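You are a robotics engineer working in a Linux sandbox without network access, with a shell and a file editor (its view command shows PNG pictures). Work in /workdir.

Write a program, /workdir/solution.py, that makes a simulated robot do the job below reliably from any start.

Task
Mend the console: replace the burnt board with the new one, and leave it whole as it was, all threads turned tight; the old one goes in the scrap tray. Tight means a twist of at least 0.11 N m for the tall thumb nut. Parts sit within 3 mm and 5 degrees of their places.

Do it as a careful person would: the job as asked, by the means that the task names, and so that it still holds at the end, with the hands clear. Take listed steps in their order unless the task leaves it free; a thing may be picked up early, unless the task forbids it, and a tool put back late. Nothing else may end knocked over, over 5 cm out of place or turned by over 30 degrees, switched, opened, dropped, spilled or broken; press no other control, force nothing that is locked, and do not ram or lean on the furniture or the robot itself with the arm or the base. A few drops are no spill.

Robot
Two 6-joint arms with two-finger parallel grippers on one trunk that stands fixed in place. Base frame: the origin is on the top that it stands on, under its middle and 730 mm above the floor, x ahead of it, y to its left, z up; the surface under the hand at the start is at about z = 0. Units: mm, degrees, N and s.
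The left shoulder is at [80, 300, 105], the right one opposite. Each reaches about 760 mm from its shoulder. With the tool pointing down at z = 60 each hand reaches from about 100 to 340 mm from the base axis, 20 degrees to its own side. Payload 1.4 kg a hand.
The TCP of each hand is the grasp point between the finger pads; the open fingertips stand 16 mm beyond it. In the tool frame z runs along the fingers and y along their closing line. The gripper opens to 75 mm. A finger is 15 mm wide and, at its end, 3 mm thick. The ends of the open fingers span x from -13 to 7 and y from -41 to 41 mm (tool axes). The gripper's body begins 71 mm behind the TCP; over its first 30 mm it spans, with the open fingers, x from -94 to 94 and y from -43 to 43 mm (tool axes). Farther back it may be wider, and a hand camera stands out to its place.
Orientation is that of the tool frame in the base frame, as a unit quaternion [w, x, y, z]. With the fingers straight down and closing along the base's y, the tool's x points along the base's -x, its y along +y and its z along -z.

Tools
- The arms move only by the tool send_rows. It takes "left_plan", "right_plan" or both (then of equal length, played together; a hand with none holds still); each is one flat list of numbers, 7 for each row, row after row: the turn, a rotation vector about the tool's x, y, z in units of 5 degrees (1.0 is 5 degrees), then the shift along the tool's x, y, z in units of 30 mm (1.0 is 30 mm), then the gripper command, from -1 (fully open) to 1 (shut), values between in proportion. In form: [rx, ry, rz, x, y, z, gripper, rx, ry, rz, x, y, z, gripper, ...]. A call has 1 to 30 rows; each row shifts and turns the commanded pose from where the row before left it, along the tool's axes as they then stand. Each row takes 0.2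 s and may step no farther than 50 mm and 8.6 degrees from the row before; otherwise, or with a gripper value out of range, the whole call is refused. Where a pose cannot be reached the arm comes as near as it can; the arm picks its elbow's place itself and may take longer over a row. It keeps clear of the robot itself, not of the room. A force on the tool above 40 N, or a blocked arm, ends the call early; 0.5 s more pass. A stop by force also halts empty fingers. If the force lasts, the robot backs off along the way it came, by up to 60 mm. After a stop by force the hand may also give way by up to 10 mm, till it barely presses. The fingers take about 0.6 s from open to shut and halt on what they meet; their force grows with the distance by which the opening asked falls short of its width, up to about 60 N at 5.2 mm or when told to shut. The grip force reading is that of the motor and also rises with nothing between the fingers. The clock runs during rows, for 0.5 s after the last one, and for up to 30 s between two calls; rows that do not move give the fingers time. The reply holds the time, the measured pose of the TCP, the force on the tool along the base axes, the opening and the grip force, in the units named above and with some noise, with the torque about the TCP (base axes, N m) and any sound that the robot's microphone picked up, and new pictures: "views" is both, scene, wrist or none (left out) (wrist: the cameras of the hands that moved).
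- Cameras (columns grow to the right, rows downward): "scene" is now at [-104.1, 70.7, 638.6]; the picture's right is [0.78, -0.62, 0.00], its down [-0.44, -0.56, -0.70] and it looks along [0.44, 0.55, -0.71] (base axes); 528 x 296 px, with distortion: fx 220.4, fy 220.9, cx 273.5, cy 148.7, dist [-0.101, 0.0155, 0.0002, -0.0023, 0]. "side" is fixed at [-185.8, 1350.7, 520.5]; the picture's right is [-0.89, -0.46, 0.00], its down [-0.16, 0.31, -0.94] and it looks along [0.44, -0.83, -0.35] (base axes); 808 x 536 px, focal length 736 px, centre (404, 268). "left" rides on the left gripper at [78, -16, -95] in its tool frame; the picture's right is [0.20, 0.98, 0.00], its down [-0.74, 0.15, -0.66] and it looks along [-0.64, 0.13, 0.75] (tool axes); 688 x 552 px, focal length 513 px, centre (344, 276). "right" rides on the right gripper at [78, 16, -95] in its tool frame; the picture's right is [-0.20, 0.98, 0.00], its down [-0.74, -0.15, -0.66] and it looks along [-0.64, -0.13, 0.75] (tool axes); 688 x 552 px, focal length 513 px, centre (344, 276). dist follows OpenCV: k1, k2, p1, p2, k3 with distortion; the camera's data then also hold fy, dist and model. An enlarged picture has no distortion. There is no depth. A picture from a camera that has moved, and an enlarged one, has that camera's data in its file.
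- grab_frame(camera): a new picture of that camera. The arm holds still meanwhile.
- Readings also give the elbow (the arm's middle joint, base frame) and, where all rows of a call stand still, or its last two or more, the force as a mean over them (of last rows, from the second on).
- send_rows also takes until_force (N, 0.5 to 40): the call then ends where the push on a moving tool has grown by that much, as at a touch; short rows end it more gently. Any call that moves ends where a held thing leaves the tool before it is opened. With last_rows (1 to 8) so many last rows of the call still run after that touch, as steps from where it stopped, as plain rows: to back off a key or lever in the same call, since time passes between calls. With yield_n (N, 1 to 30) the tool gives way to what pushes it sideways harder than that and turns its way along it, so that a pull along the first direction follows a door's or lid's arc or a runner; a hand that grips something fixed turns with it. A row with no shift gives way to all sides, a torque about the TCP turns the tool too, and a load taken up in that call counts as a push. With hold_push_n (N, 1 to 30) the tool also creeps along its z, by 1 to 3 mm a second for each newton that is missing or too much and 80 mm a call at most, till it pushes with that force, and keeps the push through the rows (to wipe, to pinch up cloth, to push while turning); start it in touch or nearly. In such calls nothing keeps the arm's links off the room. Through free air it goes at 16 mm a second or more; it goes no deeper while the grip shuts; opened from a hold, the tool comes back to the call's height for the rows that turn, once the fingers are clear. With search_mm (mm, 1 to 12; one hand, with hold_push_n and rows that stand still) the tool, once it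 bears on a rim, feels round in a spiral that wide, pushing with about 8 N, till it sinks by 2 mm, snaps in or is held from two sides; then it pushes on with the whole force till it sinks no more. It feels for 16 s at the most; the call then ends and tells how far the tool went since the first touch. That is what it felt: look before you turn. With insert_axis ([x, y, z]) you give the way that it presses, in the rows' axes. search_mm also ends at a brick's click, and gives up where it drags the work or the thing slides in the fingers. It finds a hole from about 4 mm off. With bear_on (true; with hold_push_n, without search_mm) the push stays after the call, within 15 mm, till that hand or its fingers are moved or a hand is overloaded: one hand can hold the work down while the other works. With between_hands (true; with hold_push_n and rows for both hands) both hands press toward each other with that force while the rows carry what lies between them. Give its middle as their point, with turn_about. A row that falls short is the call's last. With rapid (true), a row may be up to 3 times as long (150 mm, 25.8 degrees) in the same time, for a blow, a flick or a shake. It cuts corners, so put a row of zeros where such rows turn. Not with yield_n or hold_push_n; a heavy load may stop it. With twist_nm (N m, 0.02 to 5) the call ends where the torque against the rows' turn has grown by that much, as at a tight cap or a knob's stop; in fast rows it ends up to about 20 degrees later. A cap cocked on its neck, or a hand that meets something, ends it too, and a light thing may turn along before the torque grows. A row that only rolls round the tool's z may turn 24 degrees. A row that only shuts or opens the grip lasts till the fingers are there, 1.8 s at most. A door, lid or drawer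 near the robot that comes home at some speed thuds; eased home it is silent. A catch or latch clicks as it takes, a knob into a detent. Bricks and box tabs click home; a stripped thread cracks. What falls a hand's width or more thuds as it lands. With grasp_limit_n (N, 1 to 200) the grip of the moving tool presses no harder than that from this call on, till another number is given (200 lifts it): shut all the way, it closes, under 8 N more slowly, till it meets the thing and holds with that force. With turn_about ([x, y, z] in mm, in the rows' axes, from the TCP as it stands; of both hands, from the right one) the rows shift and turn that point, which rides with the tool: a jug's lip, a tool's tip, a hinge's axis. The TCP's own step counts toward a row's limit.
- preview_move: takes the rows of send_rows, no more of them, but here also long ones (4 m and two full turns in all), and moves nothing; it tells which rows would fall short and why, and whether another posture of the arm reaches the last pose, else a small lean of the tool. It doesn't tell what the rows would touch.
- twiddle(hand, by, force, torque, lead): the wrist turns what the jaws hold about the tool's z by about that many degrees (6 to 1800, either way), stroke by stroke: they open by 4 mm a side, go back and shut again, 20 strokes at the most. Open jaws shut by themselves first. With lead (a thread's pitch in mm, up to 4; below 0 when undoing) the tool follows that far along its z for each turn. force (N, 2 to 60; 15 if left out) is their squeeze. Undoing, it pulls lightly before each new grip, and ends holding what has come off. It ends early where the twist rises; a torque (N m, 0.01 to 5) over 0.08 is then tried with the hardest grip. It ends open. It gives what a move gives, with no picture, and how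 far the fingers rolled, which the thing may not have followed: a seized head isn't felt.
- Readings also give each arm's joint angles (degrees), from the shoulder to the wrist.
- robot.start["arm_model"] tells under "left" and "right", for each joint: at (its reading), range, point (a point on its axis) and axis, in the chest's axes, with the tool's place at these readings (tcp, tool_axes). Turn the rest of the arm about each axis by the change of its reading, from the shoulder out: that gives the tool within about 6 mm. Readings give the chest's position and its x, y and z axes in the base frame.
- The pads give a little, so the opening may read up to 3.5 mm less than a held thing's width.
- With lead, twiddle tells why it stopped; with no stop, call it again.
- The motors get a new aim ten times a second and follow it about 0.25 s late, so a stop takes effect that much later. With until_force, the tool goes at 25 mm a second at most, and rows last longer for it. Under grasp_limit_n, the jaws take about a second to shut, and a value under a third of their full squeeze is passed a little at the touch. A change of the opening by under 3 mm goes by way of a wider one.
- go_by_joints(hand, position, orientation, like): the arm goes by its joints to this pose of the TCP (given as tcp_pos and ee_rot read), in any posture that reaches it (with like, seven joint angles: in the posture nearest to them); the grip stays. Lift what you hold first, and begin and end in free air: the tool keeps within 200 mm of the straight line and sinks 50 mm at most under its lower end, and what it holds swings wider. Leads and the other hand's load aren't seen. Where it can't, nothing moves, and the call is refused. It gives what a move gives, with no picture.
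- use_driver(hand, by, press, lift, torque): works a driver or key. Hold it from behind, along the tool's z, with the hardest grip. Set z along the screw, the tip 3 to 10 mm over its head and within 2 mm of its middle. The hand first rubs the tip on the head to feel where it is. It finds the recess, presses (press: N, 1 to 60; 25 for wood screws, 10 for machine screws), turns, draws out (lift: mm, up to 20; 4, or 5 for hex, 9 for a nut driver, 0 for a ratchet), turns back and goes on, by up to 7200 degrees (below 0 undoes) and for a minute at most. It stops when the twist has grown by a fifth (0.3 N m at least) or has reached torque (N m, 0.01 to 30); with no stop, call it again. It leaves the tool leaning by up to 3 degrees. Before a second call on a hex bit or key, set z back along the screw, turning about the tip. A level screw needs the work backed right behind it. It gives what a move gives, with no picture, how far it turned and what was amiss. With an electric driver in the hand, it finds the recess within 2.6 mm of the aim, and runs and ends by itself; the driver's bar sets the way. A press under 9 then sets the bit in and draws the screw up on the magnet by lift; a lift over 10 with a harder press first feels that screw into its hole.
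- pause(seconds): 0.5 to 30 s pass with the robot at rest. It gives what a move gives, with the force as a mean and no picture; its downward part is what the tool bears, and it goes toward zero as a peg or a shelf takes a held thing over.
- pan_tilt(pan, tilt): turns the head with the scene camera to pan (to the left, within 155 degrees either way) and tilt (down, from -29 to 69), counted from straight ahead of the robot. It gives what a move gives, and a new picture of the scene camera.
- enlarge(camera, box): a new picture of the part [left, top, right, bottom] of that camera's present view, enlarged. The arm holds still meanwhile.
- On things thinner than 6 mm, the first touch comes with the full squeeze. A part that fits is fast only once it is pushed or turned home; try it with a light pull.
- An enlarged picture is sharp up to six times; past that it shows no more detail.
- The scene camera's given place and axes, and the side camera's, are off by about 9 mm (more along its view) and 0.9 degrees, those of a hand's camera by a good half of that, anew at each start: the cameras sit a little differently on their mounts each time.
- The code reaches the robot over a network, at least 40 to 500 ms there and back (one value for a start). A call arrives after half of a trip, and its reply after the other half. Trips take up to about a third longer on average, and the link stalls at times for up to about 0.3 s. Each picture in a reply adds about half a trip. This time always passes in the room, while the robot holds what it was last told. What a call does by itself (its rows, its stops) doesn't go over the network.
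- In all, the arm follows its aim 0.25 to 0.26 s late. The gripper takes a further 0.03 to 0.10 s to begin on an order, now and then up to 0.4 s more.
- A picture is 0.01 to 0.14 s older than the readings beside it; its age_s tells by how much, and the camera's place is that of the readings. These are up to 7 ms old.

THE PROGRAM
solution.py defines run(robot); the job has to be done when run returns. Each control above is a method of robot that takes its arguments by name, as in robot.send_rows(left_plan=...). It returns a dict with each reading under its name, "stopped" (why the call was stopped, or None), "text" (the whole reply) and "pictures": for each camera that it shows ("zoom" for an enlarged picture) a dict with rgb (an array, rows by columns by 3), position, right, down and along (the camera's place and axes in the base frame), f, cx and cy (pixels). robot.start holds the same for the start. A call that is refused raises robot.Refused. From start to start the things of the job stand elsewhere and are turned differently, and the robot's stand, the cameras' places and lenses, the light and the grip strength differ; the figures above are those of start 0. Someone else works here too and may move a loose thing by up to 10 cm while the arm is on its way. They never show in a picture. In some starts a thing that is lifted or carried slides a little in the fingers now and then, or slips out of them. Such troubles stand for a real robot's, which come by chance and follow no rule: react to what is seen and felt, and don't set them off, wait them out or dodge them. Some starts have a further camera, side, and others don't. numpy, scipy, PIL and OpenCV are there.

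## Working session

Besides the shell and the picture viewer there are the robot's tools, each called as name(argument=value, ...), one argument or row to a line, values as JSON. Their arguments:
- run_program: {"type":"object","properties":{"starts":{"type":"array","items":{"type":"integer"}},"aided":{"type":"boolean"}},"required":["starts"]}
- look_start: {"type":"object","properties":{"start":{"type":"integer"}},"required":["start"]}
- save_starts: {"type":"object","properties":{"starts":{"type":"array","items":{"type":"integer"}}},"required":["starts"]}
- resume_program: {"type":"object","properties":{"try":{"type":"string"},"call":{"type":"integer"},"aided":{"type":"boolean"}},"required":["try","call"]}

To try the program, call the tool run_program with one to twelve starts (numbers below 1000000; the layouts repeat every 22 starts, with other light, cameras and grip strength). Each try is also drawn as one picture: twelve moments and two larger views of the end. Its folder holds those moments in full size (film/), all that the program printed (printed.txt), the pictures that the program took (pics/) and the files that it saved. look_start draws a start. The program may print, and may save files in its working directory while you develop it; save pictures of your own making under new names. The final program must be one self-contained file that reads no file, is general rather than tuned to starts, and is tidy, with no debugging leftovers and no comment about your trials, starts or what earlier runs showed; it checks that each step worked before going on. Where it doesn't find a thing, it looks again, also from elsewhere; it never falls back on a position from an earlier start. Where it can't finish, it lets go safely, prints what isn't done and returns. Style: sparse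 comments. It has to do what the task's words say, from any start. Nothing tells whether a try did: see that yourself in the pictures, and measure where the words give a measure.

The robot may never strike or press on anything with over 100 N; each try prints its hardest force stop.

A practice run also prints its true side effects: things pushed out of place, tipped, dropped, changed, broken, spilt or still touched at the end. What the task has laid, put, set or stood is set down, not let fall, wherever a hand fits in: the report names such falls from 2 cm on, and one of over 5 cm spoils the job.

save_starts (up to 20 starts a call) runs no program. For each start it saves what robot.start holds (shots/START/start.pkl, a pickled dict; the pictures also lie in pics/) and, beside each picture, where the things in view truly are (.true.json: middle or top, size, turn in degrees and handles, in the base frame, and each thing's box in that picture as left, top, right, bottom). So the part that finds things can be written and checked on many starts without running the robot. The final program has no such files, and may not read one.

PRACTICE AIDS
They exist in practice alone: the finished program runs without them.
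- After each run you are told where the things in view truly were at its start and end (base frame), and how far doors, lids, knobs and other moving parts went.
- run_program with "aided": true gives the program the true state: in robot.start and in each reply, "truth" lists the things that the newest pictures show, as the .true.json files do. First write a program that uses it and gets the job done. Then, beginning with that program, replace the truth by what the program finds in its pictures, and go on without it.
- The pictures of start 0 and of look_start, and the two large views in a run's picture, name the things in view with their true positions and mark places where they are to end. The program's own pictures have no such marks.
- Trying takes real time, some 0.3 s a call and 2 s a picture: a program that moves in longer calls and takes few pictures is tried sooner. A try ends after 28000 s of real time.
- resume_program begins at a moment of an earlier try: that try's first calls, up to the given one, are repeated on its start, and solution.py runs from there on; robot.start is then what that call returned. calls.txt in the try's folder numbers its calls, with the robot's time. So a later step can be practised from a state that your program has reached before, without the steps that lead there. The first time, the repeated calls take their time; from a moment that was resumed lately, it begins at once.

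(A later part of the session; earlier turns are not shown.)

```bash
cd /workdir; cat src/55_hands.py
```

```text
# Handling

LEAN = 35


class Handler(Bench):
    """Picks things up, sets them down and fits them into the console."""

    def flips(self, arm, thing, *poses):
        """The ways round in which the hand can hold a thing at all these poses, the easiest first."""
        def effort(flip):
            grasps = [pose @ thing.grasp(flip) for pose in poses]
            cramped = 0 if thing.seated else max(5 - self.clearance(grasps[0], thing), 0)
            return max(abs(arm.roll(grasp)) for grasp in grasps) + 50 * cramped

        return sorted((flip for flip in thing.flips if all(self.fits(arm, thing, pose @ thing.grasp(flip)) for pose in poses)), key=effort)

    def clasp(self, arm, thing, flip):
        """Shuts the fingers, which centres the thing between them; tells whether they hold it."""
        before = inv(thing.pose @ thing.grasp(flip)) @ arm.tool
        arm.grip(0, thing.squeeze)
        if abs(arm.gap - thing.width) < 3:
            arm.held, arm.in_hand = thing, inv(thing.grasp(0 if thing.round else flip) @ twist(untwist(before) * [1, 0, 1, 0, 1, 0]))
        else:
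            arm.grip(thing.width + 20)
            arm.go(raised(arm.tool, 30), step=8)
        return arm.held is thing

    def take(self, arm, thing, flip):
        """One try at closing the fingers on a thing; it ends early if the thing isn't where it was expected."""
        def grasp(height=0):
            return raised(thing.pose @ thing.grasp(flip), height)

        arm.opening = 75 if thing.height > 30 else 50
        if not self.sighted(arm, thing, grasp(42)):
            return False
        arm.opening = thing.width + 20
        arm.go(grasp(16), step=8)
        arm.settle(grasp(16), 1.5)
        moved = self.see(arm, self.landmark(thing))
        if moved is None or moved > 6:
            arm.go(raised(arm.tool, 26))
            return False
        arm.go(grasp(), step=4)
        arm.settle(grasp(), 1.2, 3)
        return self.clasp(arm, thing, flip)

    def grab(self, thing, *later):
        """Takes a thing in the left hand so that it can go to the later poses, bringing it nearer first if need be."""
        for _ in range(10):
            flips = self.flips(self.left, thing, thing.pose, *later)
            if not flips:
                self.bring(thing)
            elif self.take(self.left, thing, flips[0]):
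                return
        raise Trouble(f'the fingers do not get hold of the {thing.name}')

    def bring(self, thing):
        arm = self.left if self.flips(self.left, thing, thing.pose) else self.right
        flips = self.flips(arm, thing, thing.pose)
        if thing.seated or not flips:
            raise Trouble(f'the {thing.name} is out of reach')
        if arm is self.right:
            self.rest(self.left)
        if arm.mount is None:
            arm.calibrate()
        if self.take(arm, thing, flips[0]):
            self.lift(arm)
            self.put_aside(arm)
        if arm is self.right and (thing.spot is None or self.flips(self.left, thing, thing.pose)):
            self.rest(arm)

    def lift(self, arm):
        """Draws the held thing straight up, pulling harder step by step if it sticks."""
        thing, start = arm.held, arm.tool
        for pull in (8, 16, 24, 32, 42):
            arm.go(raised(start, pull), step=4, learn=0)
            if arm.tool[2, 3] - start[2, 3] > 5:
                break
        else:
            raise Trouble(f'the {thing.name} does not come loose')
        height = max(12 + thing.seated * thing.entry, arm.tool[2, 3] - start[2, 3])
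        thing.seated = thing.askew = False
        arm.go(raised(start, height), step=5)

    def release(self, arm):
        thing = arm.held
        thing.pose = self.seat_of(thing) if thing.seated else level(arm.tool @ arm.in_hand)
        arm.relax()
        arm.held = None
        arm.grip(thing.width + 16)
        arm.go(raised(arm.tool, 34), step=8)

    def set_down(self, arm, pose):
        """Lowers the held thing until it is borne, and lets go; tells whether the place was clear for that."""
        thing = arm.held
        self.travel(arm, raised(pose @ inv(arm.in_hand), thing.berth))
        doubt = 10 if self.see_held(arm, arm.look()) else max(thing.slack, 10)
        goal = pose @ inv(arm.in_hand)
        if tilt_of(goal @ DOWN) > 15 and not self.fits(arm, thing, goal):
            return False
        arm.go(raised(goal, doubt + 1), step=5)
        above = arm.touch(goal, 18)
        if above is None or above > doubt:
            arm.go(raised(goal, 30 + doubt), step=8)
            return False
        self.release(arm)
        thing.askew = thing is self.shell
        if self.see(arm, thing) is None:
            thing.lost = True
            self.recover(arm, thing)
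        return True

    def put_aside(self, arm):
        thing = arm.held
        seats = [] if thing is self.nut else [self.seat_of(thing)]

        def suits(pose):
            farther = at(yaw=self.left.polar(pose)[1])[:3, 0] * (35 if arm is self.right else 0)
            return self.fits(arm, thing, pose @ inv(arm.in_hand), 45) and all(
                self.flips(self.left, thing, at(*farther) @ pose @ at(yaw=turn), *seats) for turn in (-12, 12))

        for _ in range(3):
            spot = self.free_spot(thing, arm.tool @ arm.in_hand, suits)
            if self.set_down(arm, spot):
                thing.spot = None
                return
            blocked = Thing('obstacle', thing.shape)
            blocked.pose = spot
            self.things.append(blocked)
        raise Trouble(f'there is no clear place for the {thing.name}')

    def recover(self, arm, thing):
        """Finds a thing that has fallen, on its seat or anywhere round about."""
        fell = thing.pose
        arm.go(raised(arm.tool, 25), step=8)
        arm.grip(60)
        if norm((fell - self.seat_of(thing))[:2, 3]) < 12 and not thing.angle:
            self.travel(arm, raised(self.seat_of(thing) @ inv(arm.in_hand), 45))
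            off = self.misfit(arm, thing)
            if off is not None and (abs(off) < [3, 3, 6, 4, 4, 5]).all():
                thing.pose, thing.seated, thing.lost = self.seat_of(thing), True, False
                return
        thing.pose, thing.askew = at(*fell[:2, 3], MAT_TOP, yaw_of(fell)), True
        self.hunt(arm, thing)
        thing.lost = False

    def regroup(self):
        """After trouble: sets down what the hands hold and finds what has fallen."""
        for arm in (self.right, self.left):
            if arm.held and arm.held.seated:
                self.release(arm)
            elif arm.held:
                self.put_aside(arm)
            for thing in self.things:
                if thing.lost and (arm is self.left or self.left.polar(thing.pose)[0] > 430) and arm.mount is not None:
                    self.recover(arm, thing)
        self.rest(self.right)

    def stand_up(self, nut):
        """Rights the nut if it has toppled: the hand takes it leaning one way, and sets it down leaning the other."""
        arm = self.left
        for _ in range(6):
            if not nut.angle:
                return
            nut.lean = LEAN
            if not self.flips(arm, nut, nut.pose):
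                nut.lean = 0
            self.grab(nut)
            self.lift(arm)
            if nut.lean:
                angle = nut.angle - 2 * LEAN
                arm.in_hand = arm.in_hand @ nut_lie(nut.angle) @ inv(nut_lie(angle))
                nut.lay(angle)
            nut.lean = LEAN * (nut.angle > 45)
            self.put_aside(arm)
            self.hunt(arm, nut)
        raise Trouble(f'the {nut.name} does not stay upright')

    def above_seat(self, height, x=0.0, y=0.0):
        """The tool's pose that brings the held thing's foot there, even where the tool has to lean."""
        arm = self.left
        foot = self.seat_of(arm.held) @ at(x, y, height)
        reached = arm.bent(arm.fk(arm.posture(foot @ inv(arm.in_hand)))) @ arm.in_hand
        return at(*(foot - reached)[:3, 3]) @ foot @ inv(arm.in_hand)

    def feel_in(self, home):
        """Lines the held thing up above its seat and feels it in; home() takes it the rest of the way and tells whether it went."""
        arm, thing = self.left, self.left.held
        entry = thing.entry

        def off():
            return untwist(inv(self.seat_of(thing)) @ arm.tool @ arm.in_hand)

        for height in (14, 8, 4, 3, 3, 3, 3):
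            arm.go(self.above_seat(entry + height), step=4 if height < 10 else 10)
            if thing is self.shell:
                self.see_held(arm, arm.look())
            else:
                self.see(arm, self.landmark(self.base))
            if height < 5 and norm(off()[:2]) < 0.7 + 0.006 * thing.radius and abs(off()[5]) < 1:
                break
        arm.go(self.above_seat(entry - 4), step=2, learn=0, rest=2)
        for quarter in range(10):
            if off()[2] < entry - 1.5:
                break
            ways, radius = np.radians(90 * quarter + np.array([30, 60, 90])), 1.2 + 0.3 * quarter
            arm.go(*[self.above_seat(entry - 4, radius * np.cos(way), radius * np.sin(way)) for way in ways], step=2, learn=0)
        if (off()[2] < entry - 1.5 or thing in (self.shell, self.nut)) and home():
            return True
        arm.go(raised(arm.tool, entry + 5 - off()[2]), step=4, learn=0)
        return False

    def insert(self, home):
        thing = self.left.held
        for _ in range(6):
            self.find(self.left, self.landmark(self.base), lambda: self.above_seat(thing.entry + max(20, thing.slack)))
            if tilt_of(self.above_seat(0) @ DOWN) > 15:
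                raise Trouble(f'the {thing.name} has swung round in the fingers')
            if self.feel_in(home):
                return
        raise Trouble(f'the {thing.name} does not go into its place')
```

```bash
cd /workdir; cat src/60_job.py
```

```text
# The job

SWING = 102
THREAD = 4.2
TWIST = 0.17
SHELL_SHIFTS = [(0, 0), (2.5, 0), (-2.5, 0), (0, 2.5), (0, -2.5), (3, 3), (-3, -3), (3, -3), (-3, 3)]


class Repair(Handler):
    def survey(self):
        arm, shell, points = self.left, self.shell, [(300, 20), (300, 420)]
        arm.calibrate()
        self.search([shell], points)
        guess = shell.pose
        self.hunt(arm, shell)
        error = (shell.pose - guess)[:2, 3]
        if norm(error) < 50:
            self.head_error = at(*error) @ self.head_error
        for seen in self.grounds.values():
            seen[:] = False
        self.search([self.new, self.tray], points)
        self.glance(120, 120)
        self.outline_mat()
        shell.spot = self.free_spot(shell, shell.pose, lambda pose: self.flips(arm, shell, raised(pose, 20), shell.pose))

    def set_aside(self, thing):
        self.grab(thing)
        self.lift(self.left)
        self.put_aside(self.left)

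    def face_nut(self, roll):
        """Takes the nut's seat, which is at the top of the thread, to be turned so that the hand holds it at this roll."""
        nut = self.nut
        nut.seat = at(*nut.seat[:3, 3], self.left.polar(self.seat_of(nut))[1] + roll - yaw_of(self.base.pose))
        self.move(self.base, self.base.pose)

    def stroke(self, axis, angle, rise=0.0, **options):
        """Turns the held nut about the upright axis of a pose."""
        arm, count = self.left, int(abs(angle) / 7.5) + 1
        now = inv(axis) @ arm.tool @ arm.in_hand
        start = at(z=now[2, 3], yaw=yaw_of(now)) @ inv(arm.in_hand)
        path = [arm.posture(axis @ at(z=share * rise, yaw=share * angle) @ start) for share in np.arange(1, count + 1) / count]
        return arm.follow(path, learn=0, **options)

    def regrip(self, roll):
        """Lets go of the nut on its stud, swings back and takes it again."""
        arm, nut = self.left, self.nut
        self.face_nut(roll)
        arm.relax()
        arm.held = None
        arm.grip(38)
        arm.go(raised(arm.tool, 8), step=8, learn=0)
        path = arm.line([raised(nut.pose @ nut.grasp(0), 8)], turn=18)
        arm.follow(path + path[-1:], rapid=True, learn=0)
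        moved = self.see(arm, self.base)
        if moved is not None and moved < 8:
            self.face_nut(roll)
            arm.go(nut.pose @ nut.grasp(0), step=4)
            arm.settle(nut.pose @ nut.grasp(0), 1.3, 3)
            if self.clasp(arm, nut, 0):
                return
        arm.go(raised(arm.tool, 25), step=8)
        self.grab(nut)

    def nut_comes_off(self):
        arm = self.left
        rise = -arm.push(-7)
        if rise > 2 or arm.force[2] > -4:
            rise -= arm.push(-7)
        return rise > 6

    def unscrew(self):
        arm, nut = self.left, self.nut
        if not nut.seated:
            nut.lean = 0
            return self.set_aside(nut)
        self.face_nut(-SWING)
        self.grab(nut)
        for _ in range(30):
            self.stroke(level(arm.tool @ arm.in_hand), SWING - arm.roll(arm.tool), 2.5)
            if self.nut_comes_off():
                nut.seated = False
                return self.put_aside(arm)
            self.regrip(-SWING)
        raise Trouble('the thumb nut does not come off')

    def place_in_tray(self):
        """A pose for the burnt board in the tray, as near its middle as the hand can get."""
        arm, tray = self.left, self.tray
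        outward = at(yaw=arm.polar(tray.pose)[1])[:3, 0]
        for shift in (0, 12, 20):
            poses = [at(*tray.pose[:3, 3] + shift * outward + 4 * UP, yaw_of(tray.pose) + turn) for turn in range(0, 360, 30)]
            for pose in sorted(poses, key=lambda pose: abs(arm.roll(pose @ inv(arm.in_hand))) + 200 * abs((inv(tray.pose) @ pose)[0, 1])):
                if tray.covers(apply(pose, self.old.bulk), -9).all() and arm.reaches(pose @ inv(arm.in_hand)):
                    return pose
        raise Trouble('the scrap tray is out of reach')

    def scrap(self):
        arm, old, tray = self.left, self.old, self.tray
        self.hunt(arm, tray)
        if tray.covers(old.pose[:3, 3], -25):
            return
        self.grab(old)
        self.lift(arm)
        self.find(arm, tray, lambda: raised(self.place_in_tray() @ inv(arm.in_hand), 36))
        if not self.set_down(arm, self.place_in_tray()) or not tray.covers(old.pose[:3, 3], -15):
            raise Trouble('the burnt board does not lie in the tray')

    def fetch(self, thing):
        self.grab(thing, self.seat_of(thing))
        self.lift(self.left)

    def press(self, depth):
        """Sinks the held thing onto its seat and presses; tells how far above the seat it stays."""
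        arm = self.left
        goal = self.seat_of(arm.held) @ inv(arm.in_hand)
        arm.go(raised(goal, -depth), step=2, learn=0, rest=3)
        return arm.tool[2, 3] - goal[2, 3]

    def snaps(self):
        self.left.sound = ''
        for depth in (18, 26):
            if self.press(depth) < 5 and 'snap' in self.left.sound:
                return True
        return False

    def check(self, thing, within, sunk=0.0):
        """Lets go of a part that has gone in, and sees that it sits right."""
        arm = self.left
        thing.seated = True
        self.release(arm)
        for _ in range(3):
            off = self.misfit(arm, thing, sunk)
            if off is not None and (abs(off) < within).all():
                return
            arm.go(raised(arm.tool @ at(12), 8))
        thing.seated, thing.lost = False, True
        raise Trouble(f'the {thing.name} does not sit right')

    def fit_board(self):
        self.fetch(self.new)
        self.insert(lambda: self.press(4) < 2.5)
        self.check(self.new, [2, 2, 2.5, 3, 3, 3])

    def nut_catches(self):
        arm = self.left
        arm.push(3)
        self.stroke(level(arm.tool @ arm.in_hand), -SWING - arm.roll(arm.tool), -4, rest=2, twist_nm=0.1)
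        return not self.nut_comes_off()

    def tighten(self, idle):
        """One stroke on the nut; tells whether it has got tight. idle gathers the torque that the wrist reads by itself."""
        arm = self.left
        arm.push(3)
        axis = level(arm.tool @ arm.in_hand)
        stopped = self.stroke(axis, -SWING - arm.roll(arm.tool), -4, rest=2, twist_nm=0.1)
        if not stopped and len(idle) < 7:
            idle.append(arm.torque)
        elif stopped or arm.torque > np.median(idle) + 0.1:
            twists = [0, 0]
            while arm.roll(arm.tool) > -SWING - 5 and len(twists) < 60:
                self.stroke(axis, -5, rest=2)
                twists.append(arm.torque - np.median(idle))
                if np.mean(twists[-3:]) > TWIST:
                    return True
        return False

    def start_nut(self):
        nut = self.nut
        self.stand_up(nut)
        self.grab(nut)
        self.lift(self.left)
        if nut.angle:
            raise Trouble('the thumb nut has toppled')
        self.face_nut(SWING)
        self.insert(self.nut_catches)
        nut.seated = True
        self.regrip(SWING)

    def fasten(self):
        arm, nut = self.left, self.nut
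        if nut.seated:
            self.face_nut(SWING)
            self.grab(nut)
        else:
            self.start_nut()
        idle = [0.05]
        for _ in range(25):
            if self.tighten(idle):
                return self.check(nut, [3, 3, 2.2, 3, 3, 180], THREAD)
            self.regrip(SWING)
        raise Trouble('the thumb nut does not get tight')

    def close_shell(self):
        """The shell hides the base, so the empty hand first measures the base from the very pose that it will come back to."""
        arm, shell, base = self.left, self.shell, self.base
        if shell.covers(apply(base.pose, base.bulk), 0).any():
            self.set_aside(shell)
        flips = self.flips(arm, shell, shell.pose, self.seat_of(shell)) or self.flips(arm, shell, self.seat_of(shell)) or [0]
        arm.opening = 75
        self.find(arm, base, lambda: raised(self.seat_of(shell) @ shell.grasp(flips[0]), 15))
        arm.go(raised(self.seat_of(shell) @ shell.grasp(flips[0]), 4), step=5)
        self.see(arm, base)
        known, bend = base.pose, arm.bend
        self.fetch(shell)
        self.find(arm, base, lambda: self.above_seat(64, y=-90))
        if norm(gap_between(known, base.pose)[[0, 1, 5]]) > 11:
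            raise Trouble('the console has been moved')
        arm.bend = bend
        self.move(base, known)
        self.travel(arm, self.above_seat(20))
        for shift in SHELL_SHIFTS:
            self.move(base, known @ at(*shift))
            if self.feel_in(self.snaps):
                return self.check(shell, [10, 10, 4, 3, 3, 4])
        raise Trouble('the top shell does not snap on')

    def insert_cartridge(self):
        self.fetch(self.cartridge)
        self.insert(self.snaps)
        self.check(self.cartridge, [3, 3, 2.5, 4, 4, 4])

    def steps(self):
        return [
            ('find the parts', self.survey),
            ('take the cartridge out', lambda: self.set_aside(self.cartridge)),
            ('take the top shell off', lambda: self.set_aside(self.shell)),
            ('undo the thumb nut', self.unscrew),
            ('put the burnt board in the scrap tray', self.scrap),
            ('fit the new board', self.fit_board),
            ('turn the thumb nut tight', self.fasten),
            ('put the top shell on', self.close_shell),
            ('put the cartridge in', self.insert_cartridge),
            ('take the hands away', lambda: self.rest(self.left)),
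        ]

    def attempt(self, step):
        """Does a step, beginning it again after trouble; gives the last trouble if it doesn't succeed."""
        trouble = None
        for _ in range(6):
            try:
                if trouble:
                    self.regroup()
                step()
                return None
            except (Trouble, self.robot.Refused) as error:
                trouble = error
        return trouble

    def give_up(self):
        for arm in (self.right, self.left):
            with suppress(Trouble, self.robot.Refused):
                if arm.held and not arm.held.seated:
                    self.put_aside(arm)
            with suppress(Trouble, self.robot.Refused):
                if arm.held:
                    arm.touch(arm.tool, 150)
                    self.release(arm)
                self.rest(arm)


def run(robot):
    job = Repair(robot)
    steps = job.steps()
    for number, (_, step) in enumerate(steps):
        trouble = job.attempt(step)
        if trouble:
            job.give_up()
            print(f'Stopped because {trouble}. Not done: {"; ".join(name for name, _ in steps[number:])}.')
            return
```

```bash
cd /workdir; cat src/00_geo.py src/10_solids.py src/20_view.py
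```

```text
from contextlib import suppress
from functools import lru_cache

import cv2
import numpy as np
from scipy.linalg import eigvalsh
from scipy.ndimage import distance_transform_edt
from scipy.spatial import ConvexHull
from scipy.spatial.transform import Rotation

inv = np.linalg.inv
norm = np.linalg.norm
DOWN = np.diag([-1.0, 1.0, -1.0, 1.0])


def twist(v):
    """Transform from a shift (mm) and a rotation vector (degrees)."""
    T = np.eye(4)
    T[:3, :3] = Rotation.from_rotvec(np.radians(v[3:])).as_matrix()
    T[:3, 3] = v[:3]
    return T


def untwist(T):
    return np.r_[T[:3, 3], np.degrees(Rotation.from_matrix(T[:3, :3]).as_rotvec())]


def at(x=0.0, y=0.0, z=0.0, yaw=0.0):
    return twist(np.array([x, y, z, 0, 0, yaw], float))


def tipped(angle):
    return twist(np.array([0, 0, 0, 0, angle, 0], float))


def apply(T, points):
    return np.asarray(points, float) @ T[:3, :3].T + T[:3, 3]


def gap_between(A, B):
    """Shift and turn, in base axes, that lead from pose A to pose B."""
    return np.r_[B[:3, 3] - A[:3, 3], untwist(B @ inv(A))[3:]]


def yaw_of(T):
    return np.degrees(np.arctan2(T[1, 0], T[0, 0]))


def tilt_of(T):
    return np.degrees(np.arccos(np.clip(T[2, 2], -1, 1)))


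def wrap(angle):
    return (angle + 180) % 360 - 180


def level(T):
    return at(*T[:3, 3], yaw_of(T))


def lattice(*ranges):
    return np.stack(np.meshgrid(*ranges, indexing='ij'), -1).reshape(-1, len(ranges))


# Shapes and colours

# Red, green, blue; the least and the most light that it is seen in; the white that its sheen may add
COLOURS = {
    'mat': (72, 95, 117, 0.2, 1.25, 0), 'wood': (195, 160, 115, 0.25, 1.25, 0), 'green': (42, 110, 60, 0.1, 1.25, 40),
    'red': (165, 48, 41, 0.15, 1.25, 35), 'cream': (225, 210, 185, 0.25, 1.25, 0), 'orange': (235, 122, 69, 0.4, 1.25, 0),
    'yellow': (243, 200, 36, 0.12, 1.1, 45), 'amber': (170, 128, 34, 0.12, 2.4, 42), 'dark': (58, 56, 55, 0.1, 1.25, 0),
    'blue': (35, 45, 105, 0.3, 1.25, 0), 'navy': (40, 42, 66, 0.4, 1.25, 0), 'grey': (110, 104, 98, 0.55, 1.25, 0),
    'brown': (70, 48, 28, 0.25, 1.25, 0), 'ochre': (190, 125, 55, 0.25, 1.25, 0),
}
NAMES = list(COLOURS)
TO_FEATURES = np.array([[0.15, 0.15, 0.15], [0.707, 0, -0.707], [-0.408, 0.816, -0.408]], np.float32)
FEATURE_STEPS = np.arange(0.8, 2.55, 0.05), np.arange(-1.2, 2.4, 0.03), np.arange(-1.1, 1.2, 0.03)


def features(rgb):
    """A damped log brightness and two log colour ratios."""
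    return np.log(np.asarray(rgb, np.float32) + 6) @ TO_FEATURES.T


def likeness_table():
    """How like each colour each point of a grid over the features is."""
    grid, costs = np.float32(lattice(*FEATURE_STEPS)), []
    for *rgb, least, most, sheen in COLOURS.values():
        light, white = lattice(np.geomspace(least, most, 9), np.unique(np.linspace(-0.6, 1, 7) * sheen)).T[..., None]
        shades = features(np.minimum(light * (rgb + white), 255))
        costs.append(((shades ** 2).sum(1)[:, None] - 2 * shades @ grid.T).min(0) + (grid ** 2).sum(1))
    return np.exp((0.75 * np.min(costs, 0) - costs) / 0.025)


PALETTE = features([c[:3] for c in COLOURS.values()])
LIKENESS = likeness_table()


class Solid:
    """A convex body between two rings of corners."""

    def __init__(self, low, high, colour, edged=True):
        corners = np.r_[low, high]
        self.planes = np.unique(ConvexHull(corners).equations.round(6), axis=0)
        self.middle = corners.mean(0)
        self.radius = norm(corners - self.middle, axis=1).max()
        self.colour, self.corners = NAMES.index(colour), corners
        self.edges = []
        if edged:
            self.edges = [*zip(high, np.roll(high, 1, 0))]
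            if norm(high[0] - low[0]) > 0.5:
                self.edges += [*zip(low, high), *zip(low, np.roll(low, 1, 0))]


def ring(x0, x1, y0, y1, z, r=0.0):
    if not r:
        return np.array([[x1, y1, z], [x0, y1, z], [x0, y0, z], [x1, y0, z]], float)
    centres = ring(x0 + r, x1 - r, y0 + r, y1 - r, z)
    angles = np.radians(np.arange(4)[:, None] * 90 + np.linspace(0, 90, 5 if r > 4 else 3))
    return (centres[:, None] + r * np.stack([np.cos(angles), np.sin(angles), 0 * angles], 2)).reshape(-1, 3)


def circle(x, y, r, z):
    angles = np.radians(np.arange(0, 360, 15 if r > 3 else 30))
    r *= 1.006 if r > 3 else 1.023
    return np.c_[x + r * np.cos(angles), y + r * np.sin(angles), 0 * angles + z]


def box(x0, x1, y0, y1, z0, z1, colour, r=0.0, edged=True):
    return Solid(ring(x0, x1, y0, y1, z0, r), ring(x0, x1, y0, y1, z1, r), colour, edged)


def disc(x, y, r, z0, z1, colour, edged=True):
    return Solid(circle(x, y, r, z0), circle(x, y, r, z1), colour, edged)


class Shape:
    """Solids, the first of which gives the main colour, with points along their edges; period: the turn after which it looks alike."""

    def __init__(self, solids, spacing=2.0, period=360):
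        self.solids, self.period = solids, period
        self.corners = np.concatenate([s.corners for s in solids])
        samples = []
        for index, solid in enumerate(solids):
            for a, b in solid.edges:
                length = norm(b - a)
                if length > 0.05:
                    n = max(1, round(length / spacing))
                    along = (np.arange(n)[:, None] + 0.5) / n
                    samples.append(np.c_[a + along * (b - a), np.tile([*(b - a) / length, index], (n, 1))])
        samples = np.concatenate(samples)
        self.points, self.tangents, self.owners = samples[:, :3], samples[:, 3:6], samples[:, 6].astype(int)


def cast(rays, placed):
    """First hits of unit rays from the camera on (shape, pose in the camera) pairs."""
    n = len(rays)
    depth, normal = np.full(n, 1e6), np.zeros((n, 3))
    colour, item, owner = np.full((3, n), -1)
    for number, (shape, pose) in enumerate(placed):
        eye, ways = inv(pose)[:3, 3], rays @ pose[:3, :3]
        for index, solid in enumerate(shape.solids):
            offset = solid.middle - eye
            near = np.flatnonzero((ways @ offset) ** 2 > offset @ offset - solid.radius ** 2)
            if not len(near):
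                continue
            slope = ways[near] @ solid.planes[:, :3].T + 1e-12
            reach = -(solid.planes[:, :3] @ eye + solid.planes[:, 3]) / slope
            entries = np.where(slope < 0, reach, -1e9)
            entry = entries.max(1)
            hit = (entry < np.where(slope > 0, reach, 1e9).min(1)) & (entry > 0) & (entry < depth[near])
            near = near[hit]
            depth[near], colour[near], item[near], owner[near] = entry[hit], solid.colour, number, index
            normal[near] = solid.planes[entries[hit].argmax(1), :3] @ pose[:3, :3].T
    return depth, normal, colour, item, owner


# Seeing

def camera_pose(picture):
    T = np.eye(4)
    T[:3, :3] = Rotation.from_matrix(np.c_[picture['right'], picture['down'], picture['along']]).as_matrix()
    T[:3, 3] = picture['position']
    return T


class View:
    """One picture, white-balanced on the mat, with the camera's pose in the base frame."""

    def __init__(self, picture, pose=None):
        self.rgb, self.f = picture['rgb'], picture['f']
        self.centre = np.array([picture['cx'], picture['cy']]) - 0.5
        self.size = np.array(self.rgb.shape[1::-1])
        self.pose = camera_pose(picture) if pose is None else pose
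        self.features = cv2.GaussianBlur(features(self.rgb), (0, 0), 0.9)
        self.light = cv2.GaussianBlur(np.float32(self.rgb / 255) ** 2.2, (0, 0), 0.7)
        self.hidden = np.zeros(self.rgb.shape[:2], bool)
        self.likeness = self.classify()
        self.ground = np.argmax([self.blurred(name, 25) for name in NAMES[:4]], 0).ravel()

    def classify(self):
        flat = self.features.reshape(-1, 3)
        mat = flat[(flat[:, 0] > 1.75) & (flat[:, 1] < -0.1) & (abs(flat[:, 2] - 0.03) < 0.12)]
        tint = np.median(mat, 0) - PALETTE[0] if len(mat) > 0.02 * len(flat) else np.array([0, 0.05, 0])
        index = [np.rint((f - steps[0]) / (steps[1] - steps[0])).astype(int) for f, steps in zip((flat - tint * [0, 1, 1]).T, FEATURE_STEPS)]
        return LIKENESS[:, np.ravel_multi_index(index, [len(steps) for steps in FEATURE_STEPS], mode='clip')]

    def blurred(self, name, width):
        return cv2.blur(self.likeness[NAMES.index(name)].reshape(self.hidden.shape), (width, width))

    def hide(self, shape, pose, margin=4):
        cover = np.zeros(self.hidden.shape, np.uint8)
        for solid in shape.solids:
            outline = np.clip(self.project(apply(pose, solid.corners)), -9000, 9000).astype(np.int32)
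            cv2.fillConvexPoly(cover, cv2.convexHull(outline), 1)
        self.hidden = self.hidden | (cv2.dilate(cover, np.ones((2 * margin + 1,) * 2)) > 0)

    def project(self, points):
        return points[..., :2] / np.maximum(points[..., 2:], 1) * self.f + self.centre

    def rays(self, pixels):
        rays = np.c_[(pixels - self.centre) / self.f, np.ones(len(pixels))]
        return rays / norm(rays, axis=1)[:, None]

    def on_level(self, pixels, z):
        ways = self.rays(pixels) @ self.pose[:3, :3].T
        return self.pose[:3, 3] + ways * (z - self.pose[2, 3]) / np.minimum(ways[:, 2:], -0.01)

    def place(self, pixels):
        """Flat pixel numbers, and whether the picture shows the room there."""
        x, y = pixels[..., 0] + 0.5, pixels[..., 1] + 0.5
        inside = (x > 2) & (x < self.size[0] - 2) & (y > 2) & (y < self.size[1] - 2)
        number = (y.astype(int) * self.size[0] + x.astype(int)) * inside
        return number, inside & ~self.hidden.ravel()[number]

    def shows(self, pixels):
        return self.place(pixels)[1]


class Probes:
    """Points on and around the first placed shape, in its frame, with the colours expected there."""

    def __init__(self, view, placed, most=40):
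        shape, pose = placed[0]
        pixels = np.clip(view.project(apply(pose, shape.corners)), -60, view.size + 60)
        low, high = pixels.min(0), pixels.max(0)
        cell = max(np.sqrt(np.prod(high - low)) / 26, 0.7)
        xs, ys = (np.arange(a - 3.3 * cell, b + 3.3 * cell, cell) for a, b in zip(low, high))
        rays = view.rays(lattice(xs, ys))
        depth, _, colour, item, _ = cast(rays, placed)
        away, (i, j) = distance_transform_edt((item != 0).reshape(len(xs), -1), return_indices=True)
        depth = np.where(item < 0, depth[(i * len(ys) + j).ravel()], depth)
        index, weights = [], []
        for kind in np.unique(colour):
            group = np.flatnonzero((colour == kind) & (away.ravel() < 3.1))
            if len(group):
                index.append(group[np.linspace(0, len(group) - 1, min(most, len(group))).astype(int)])
                weights.append(np.full(len(index[-1]), len(group) ** 0.6 / len(index[-1])))
        index, weights = np.concatenate(index), np.concatenate(weights)
        self.view, self.weights = view, weights / weights.sum()
        self.points = apply(inv(pose), rays[index] * np.minimum(depth[index], 3000)[:, None])
        self.around = colour[index] < 0
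        self.colours = np.where(self.around, shape.solids[0].colour, colour[index])

    def score(self, points):
        """From 0 to 1 for each set of the points, given in the camera; unseen ones count as 0.4."""
        number, shown = self.view.place(self.view.project(points))
        like = self.view.likeness[self.colours, number]
        return np.where(shown, np.where(self.around, 1 - like, like), 0.4) @ self.weights


def resemblance(view, placed):
    probes = Probes(view, placed)
    return probes.score(apply(placed[0][1], probes.points))


def along_with(placed, pose):
    change = pose @ inv(placed[0][1])
    return [(shape, change @ old) for shape, old in placed]


def sweep(view, placed, reach, count=4):
    """The best few poses within reach (mm) of the given one, in its own plane."""
    shape, pose = placed[0]
    size = np.ptp(shape.corners[:, :2], axis=0).mean()
    step = size / 11
    shifts = lattice(*[np.arange(-(reach // step), reach // step + 1) * step] * 2, [0.0])
    middles = view.project(apply(pose, shifts))
    number, shown = view.place(middles)
    width = int(size * view.f / pose[2, 3]) + 1
    likely = view.blurred(NAMES[shape.solids[0].colour], width).ravel()[number] > 0.12
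    shifts = shifts[np.where(shown, likely, ((middles > -width / 2) & (middles < view.size + width / 2)).all(1))]
    if not len(shifts):
        return []
    yaws = 15 * (np.arange(np.ceil(shape.period / 15)) - shape.period // 30)
    moves = (shifts @ pose[:3, :3].T)[:, None].astype(np.float32)
    scores = []
    for yaw in yaws:
        turned = pose @ at(yaw=yaw)
        probes = Probes(view, along_with(placed, turned), 16)
        scores.append(probes.score(apply(turned, probes.points).astype(np.float32) + moves))
    scores, found = np.array(scores), []
    for _ in range(count):
        i, j = np.unravel_index(scores.argmax(), scores.shape)
        if scores[i, j] > 0.42:
            found.append(pose @ at(*shifts[j], yaws[i]))
        scores[np.ix_(abs(wrap(yaws - yaws[i])) < 50, norm(shifts - shifts[j], axis=1) < 0.4 * size)] = 0
    return found


def fit_colours(view, placed, spread):
    """Improves the first shape's pose by sampling; spread says how far it may be off, along its own axes."""
    random, start = np.random.default_rng(0), placed[0][1]
    mean, variance = np.zeros(6), np.eye(6)
    for _ in range(2):
        probes = Probes(view, along_with(placed, start @ twist(mean * spread)))
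        for _ in range(5):
            trials = random.multivariate_normal(mean, variance, 300)
            moves = trials * spread
            points = probes.points @ Rotation.from_rotvec(-np.radians(moves[:, 3:])).as_matrix() + moves[:, None, :3]
            scores = probes.score(apply(start, points))
            best = np.argsort(0.004 * (trials ** 2).sum(1) - scores)[:30]
            mean, variance = trials[best].mean(0), 1.3 * np.cov(trials[best].T) + 0.1 * variance
    return start @ twist(mean * spread), scores[best].mean()


def visible_edges(view, placed):
    """The first shape's edge points that the view should show, each with the colour step across it."""
    shape, pose = placed[0]
    points = apply(pose, shape.points)
    pixels = view.project(points)
    ahead = view.project(points + 0.1 * shape.tangents @ pose[:3, :3].T) - pixels
    keep = np.flatnonzero(view.shows(pixels) & (norm(ahead, axis=1) > 1e-4))
    across = (ahead[keep] / norm(ahead[keep], axis=1)[:, None])[:, ::-1] * [1, -1]
    sides = np.r_[pixels[keep] + 1.5 * across, pixels[keep] - 1.5 * across]
    depth, normal, colour, item, owner = (a.reshape(2, len(keep), *a.shape[1:]) for a in cast(view.rays(sides), placed))
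    colour = np.where(item < 0, view.ground[view.place(pixels[keep])[0]], colour)
    beyond = depth - norm(points[keep], axis=1)
    own = ((item == 0) & (owner == shape.owners[keep]) & (abs(beyond) < 3)).any(0) & (beyond > -3).all(0)
    up = np.where(item < 0, 1, normal @ view.pose[2, :3])
    shaded = PALETTE[colour] + np.log(0.5 + 0.5 * np.clip(up, 0, 1))[..., None] * [0.45, 0, 0]
    crease = (colour[0] == colour[1]) & ((normal[0] * normal[1]).sum(1) < 0.5) & (colour[0] != NAMES.index('dark'))
    good = own & ((colour[0] != colour[1]) | crease)
    step = np.where(crease[:, None], 0, shaded[0] - shaded[1])
    return keep[good], across[good], step[good]


def sample(image, pixels):
    x, y = pixels.reshape(len(pixels), -1, 2).astype(np.float32).transpose(2, 0, 1)
    return cv2.remap(image, x, y, cv2.INTER_LINEAR, borderMode=cv2.BORDER_REPLICATE).reshape(*pixels.shape[:-1], 3)


def find_edges(view, pixels, across, step, reach):
    """The three strongest fitting edges along each normal: offsets (px) and strengths."""
    offsets = np.arange(-reach - 2, reach + 3)
    line = pixels[:, None] + offsets[:, None] * across[:, None]
    profile = sample(view.features, line)
    slope = profile[:, 2:] - profile[:, :-2]
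    size = norm(step, axis=1)[:, None]
    coloured = np.einsum('nsc,nc->ns', slope, step) / np.maximum(size, 0.3) ** 2
    score = np.where(size > 0, coloured, abs(slope[..., 0]) / 0.4)
    left, mid, right = score[:, :-2], score[:, 1:-1], score[:, 2:]
    peaks = np.where((mid > left) & (mid >= right) & (mid > 0.07) & view.shows(line[:, 2:-2]), mid, 0)
    best = np.argsort(-peaks, 1)[:, :3]
    found, window = offsets[2:-2][best], np.arange(-3, 4)
    for _ in range(2):  # blur moves an edge unless it is measured in linear light
        light = sample(view.light, pixels[:, None, None] + (found[..., None] + window)[..., None] * across[:, None, None])
        rise = np.einsum('nksc,nkc->nks', np.diff(light, axis=2), light[:, :, -2] - light[:, :, 1]).clip(0) ** 2
        found = found + rise @ (window[1:] - 0.5) / (rise.sum(2) + 1e-20)
    return found, np.minimum(np.take_along_axis(peaks, best, 1), 0.35) / 0.35


def pixel_jacobian(view, pose, points):
    """Pixels per mm and degree of a small motion in the points' own frame."""
    x, y, z = apply(pose, points).T
    lens = np.array([[z ** 0, 0 * z, -x / z], [0 * z, z ** 0, -y / z]]).transpose(2, 0, 1)
    shift = view.f / z[:, None, None] * lens @ pose[:3, :3]
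    return np.concatenate([shift, np.radians(np.cross(points[:, None], shift))], 2)


def fit_edges(view, placed, spread, expected=None, reaches=(12, 6, 3)):
    """Sharpens the first shape's pose; gives it with the share of its edges that were met, in the worst direction."""
    shape, pose = placed[0]
    expected = pose if expected is None else expected
    stiffness = np.diag(1 / np.square(spread, dtype=float))
    for reach in reaches:
        index, across, step = visible_edges(view, along_with(placed, pose))
        if len(index) < 12:
            return pose, 0.0
        points = shape.points[index]
        origin = view.project(apply(pose, points))
        offsets, strengths = find_edges(view, origin, across, step, reach)
        for scale in np.geomspace(0.6 * reach, max(0.8, 0.2 * reach), 6):
            misses = offsets - ((view.project(apply(pose, points)) - origin) * across).sum(1)[:, None]
            weights = strengths / (1 + (misses / scale) ** 2) ** 2
            pick = np.arange(len(index)), weights.argmax(1)
            miss, weight = misses[pick], weights[pick] * 0.3 / scale
            J = np.einsum('nk,nkj->nj', across, pixel_jacobian(view, pose, points))
            pull = J.T * weight @ miss - stiffness @ untwist(inv(expected) @ pose)
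            pose = pose @ twist(np.linalg.solve(J.T * weight @ J + stiffness, pull))
    met = (abs(miss) < 1.3) & (strengths[pick] > 0)
    flat = J[:, :2] / (norm(J[:, :3], axis=1)[:, None] + 1e-6)
    shares = eigvalsh(flat[met].T @ flat[met], flat.T @ flat + np.eye(2))
    return pose, shares.min()


def locate(view, placed, spread, reach=0, least=0.5):
    """The first shape's pose near the given one, or within reach of it and turned any way; None if it isn't there."""
    guess = placed[0][1]

    def starts():
        yield guess, guess
        rough = fit_colours(view, placed, spread)[0]
        yield rough, guess
        for far in sweep(view, placed, reach) if reach else []:
            yield fit_colours(view, along_with(placed, far), spread)[0], far
        for way in np.radians(np.arange(0, 720, 45)):
            yield rough @ at(*spread[:2] * [np.cos(way), np.sin(way)] * (1 + way // 6.28)), guess

    best, best_share = None, least
    for count, (start, expected) in enumerate(starts()):
        pose, share = fit_edges(view, along_with(placed, start), spread, expected)
        if share > best_share:
            if resemblance(view, along_with(placed, pose)) > 0.45:
                best, best_share = pose, share
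        if count and best_share > 0.75:
            break
    return best, best_share


def locate_tray(view, guess):
    """The pose whose outline takes in most red and least else, even if little of it shows."""
    span = np.arange(-220, 221, 5.0)
    cells = lattice(span, span, [0.0])
    number, shown = view.place(view.project(apply(inv(view.pose), cells + guess[:3, 3] + [0, 0, 11])))
    red = (shown * (2 * view.blurred('red', 5).ravel()[number] - 1)).reshape(len(span), -1)
    best, best_score = None, 70
    for turn in range(-90, 90, 6):
        outline = np.float64((abs(apply(at(yaw=-yaw_of(guess) - turn), cells)[:, :2]) < [66, 51]).all(1))
        scores = cv2.filter2D(red, -1, outline.reshape(red.shape), borderType=cv2.BORDER_CONSTANT).ravel()
        scores -= 0.15 * norm(cells, axis=1) + 0.15 * abs(turn)
        if scores.max() > best_score:
            best, best_score = inv(view.pose) @ at(*cells[scores.argmax()]) @ guess @ at(yaw=turn), scores.max()
    return best


def locate_fingers(view, fingers, nominal):
    """The tool's pose in its own camera, from a picture of the open fingers."""
    index, across, step = visible_edges(view, [(fingers, nominal)])
    light = cv2.GaussianBlur(view.features[..., 0], (0, 0), 2.5)
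    slope = np.dstack([cv2.Sobel(light, -1, 1, 0), cv2.Sobel(light, -1, 0, 1)]) / 8
    shifts = lattice(np.arange(-12, 12.1, 0.8), np.arange(-12, 12.1, 0.8), np.arange(-21, 21.1, 1.5))
    pixels = view.project(apply(nominal, fingers.points[index]) + shifts[:, None])
    x, y = np.clip(pixels, 0, view.size - 1).round().astype(int).T
    scores = np.clip((slope[y, x] * (across * np.sign(step[:, :1]))[:, None]).sum(2), -0.005, 0.015).mean(0)
    return fit_edges(view, [(fingers, at(*shifts[scores.argmax()]) @ nominal)], [5, 5, 5, 0.35, 0.35, 0.35], reaches=(10, 6, 3, 2))
```

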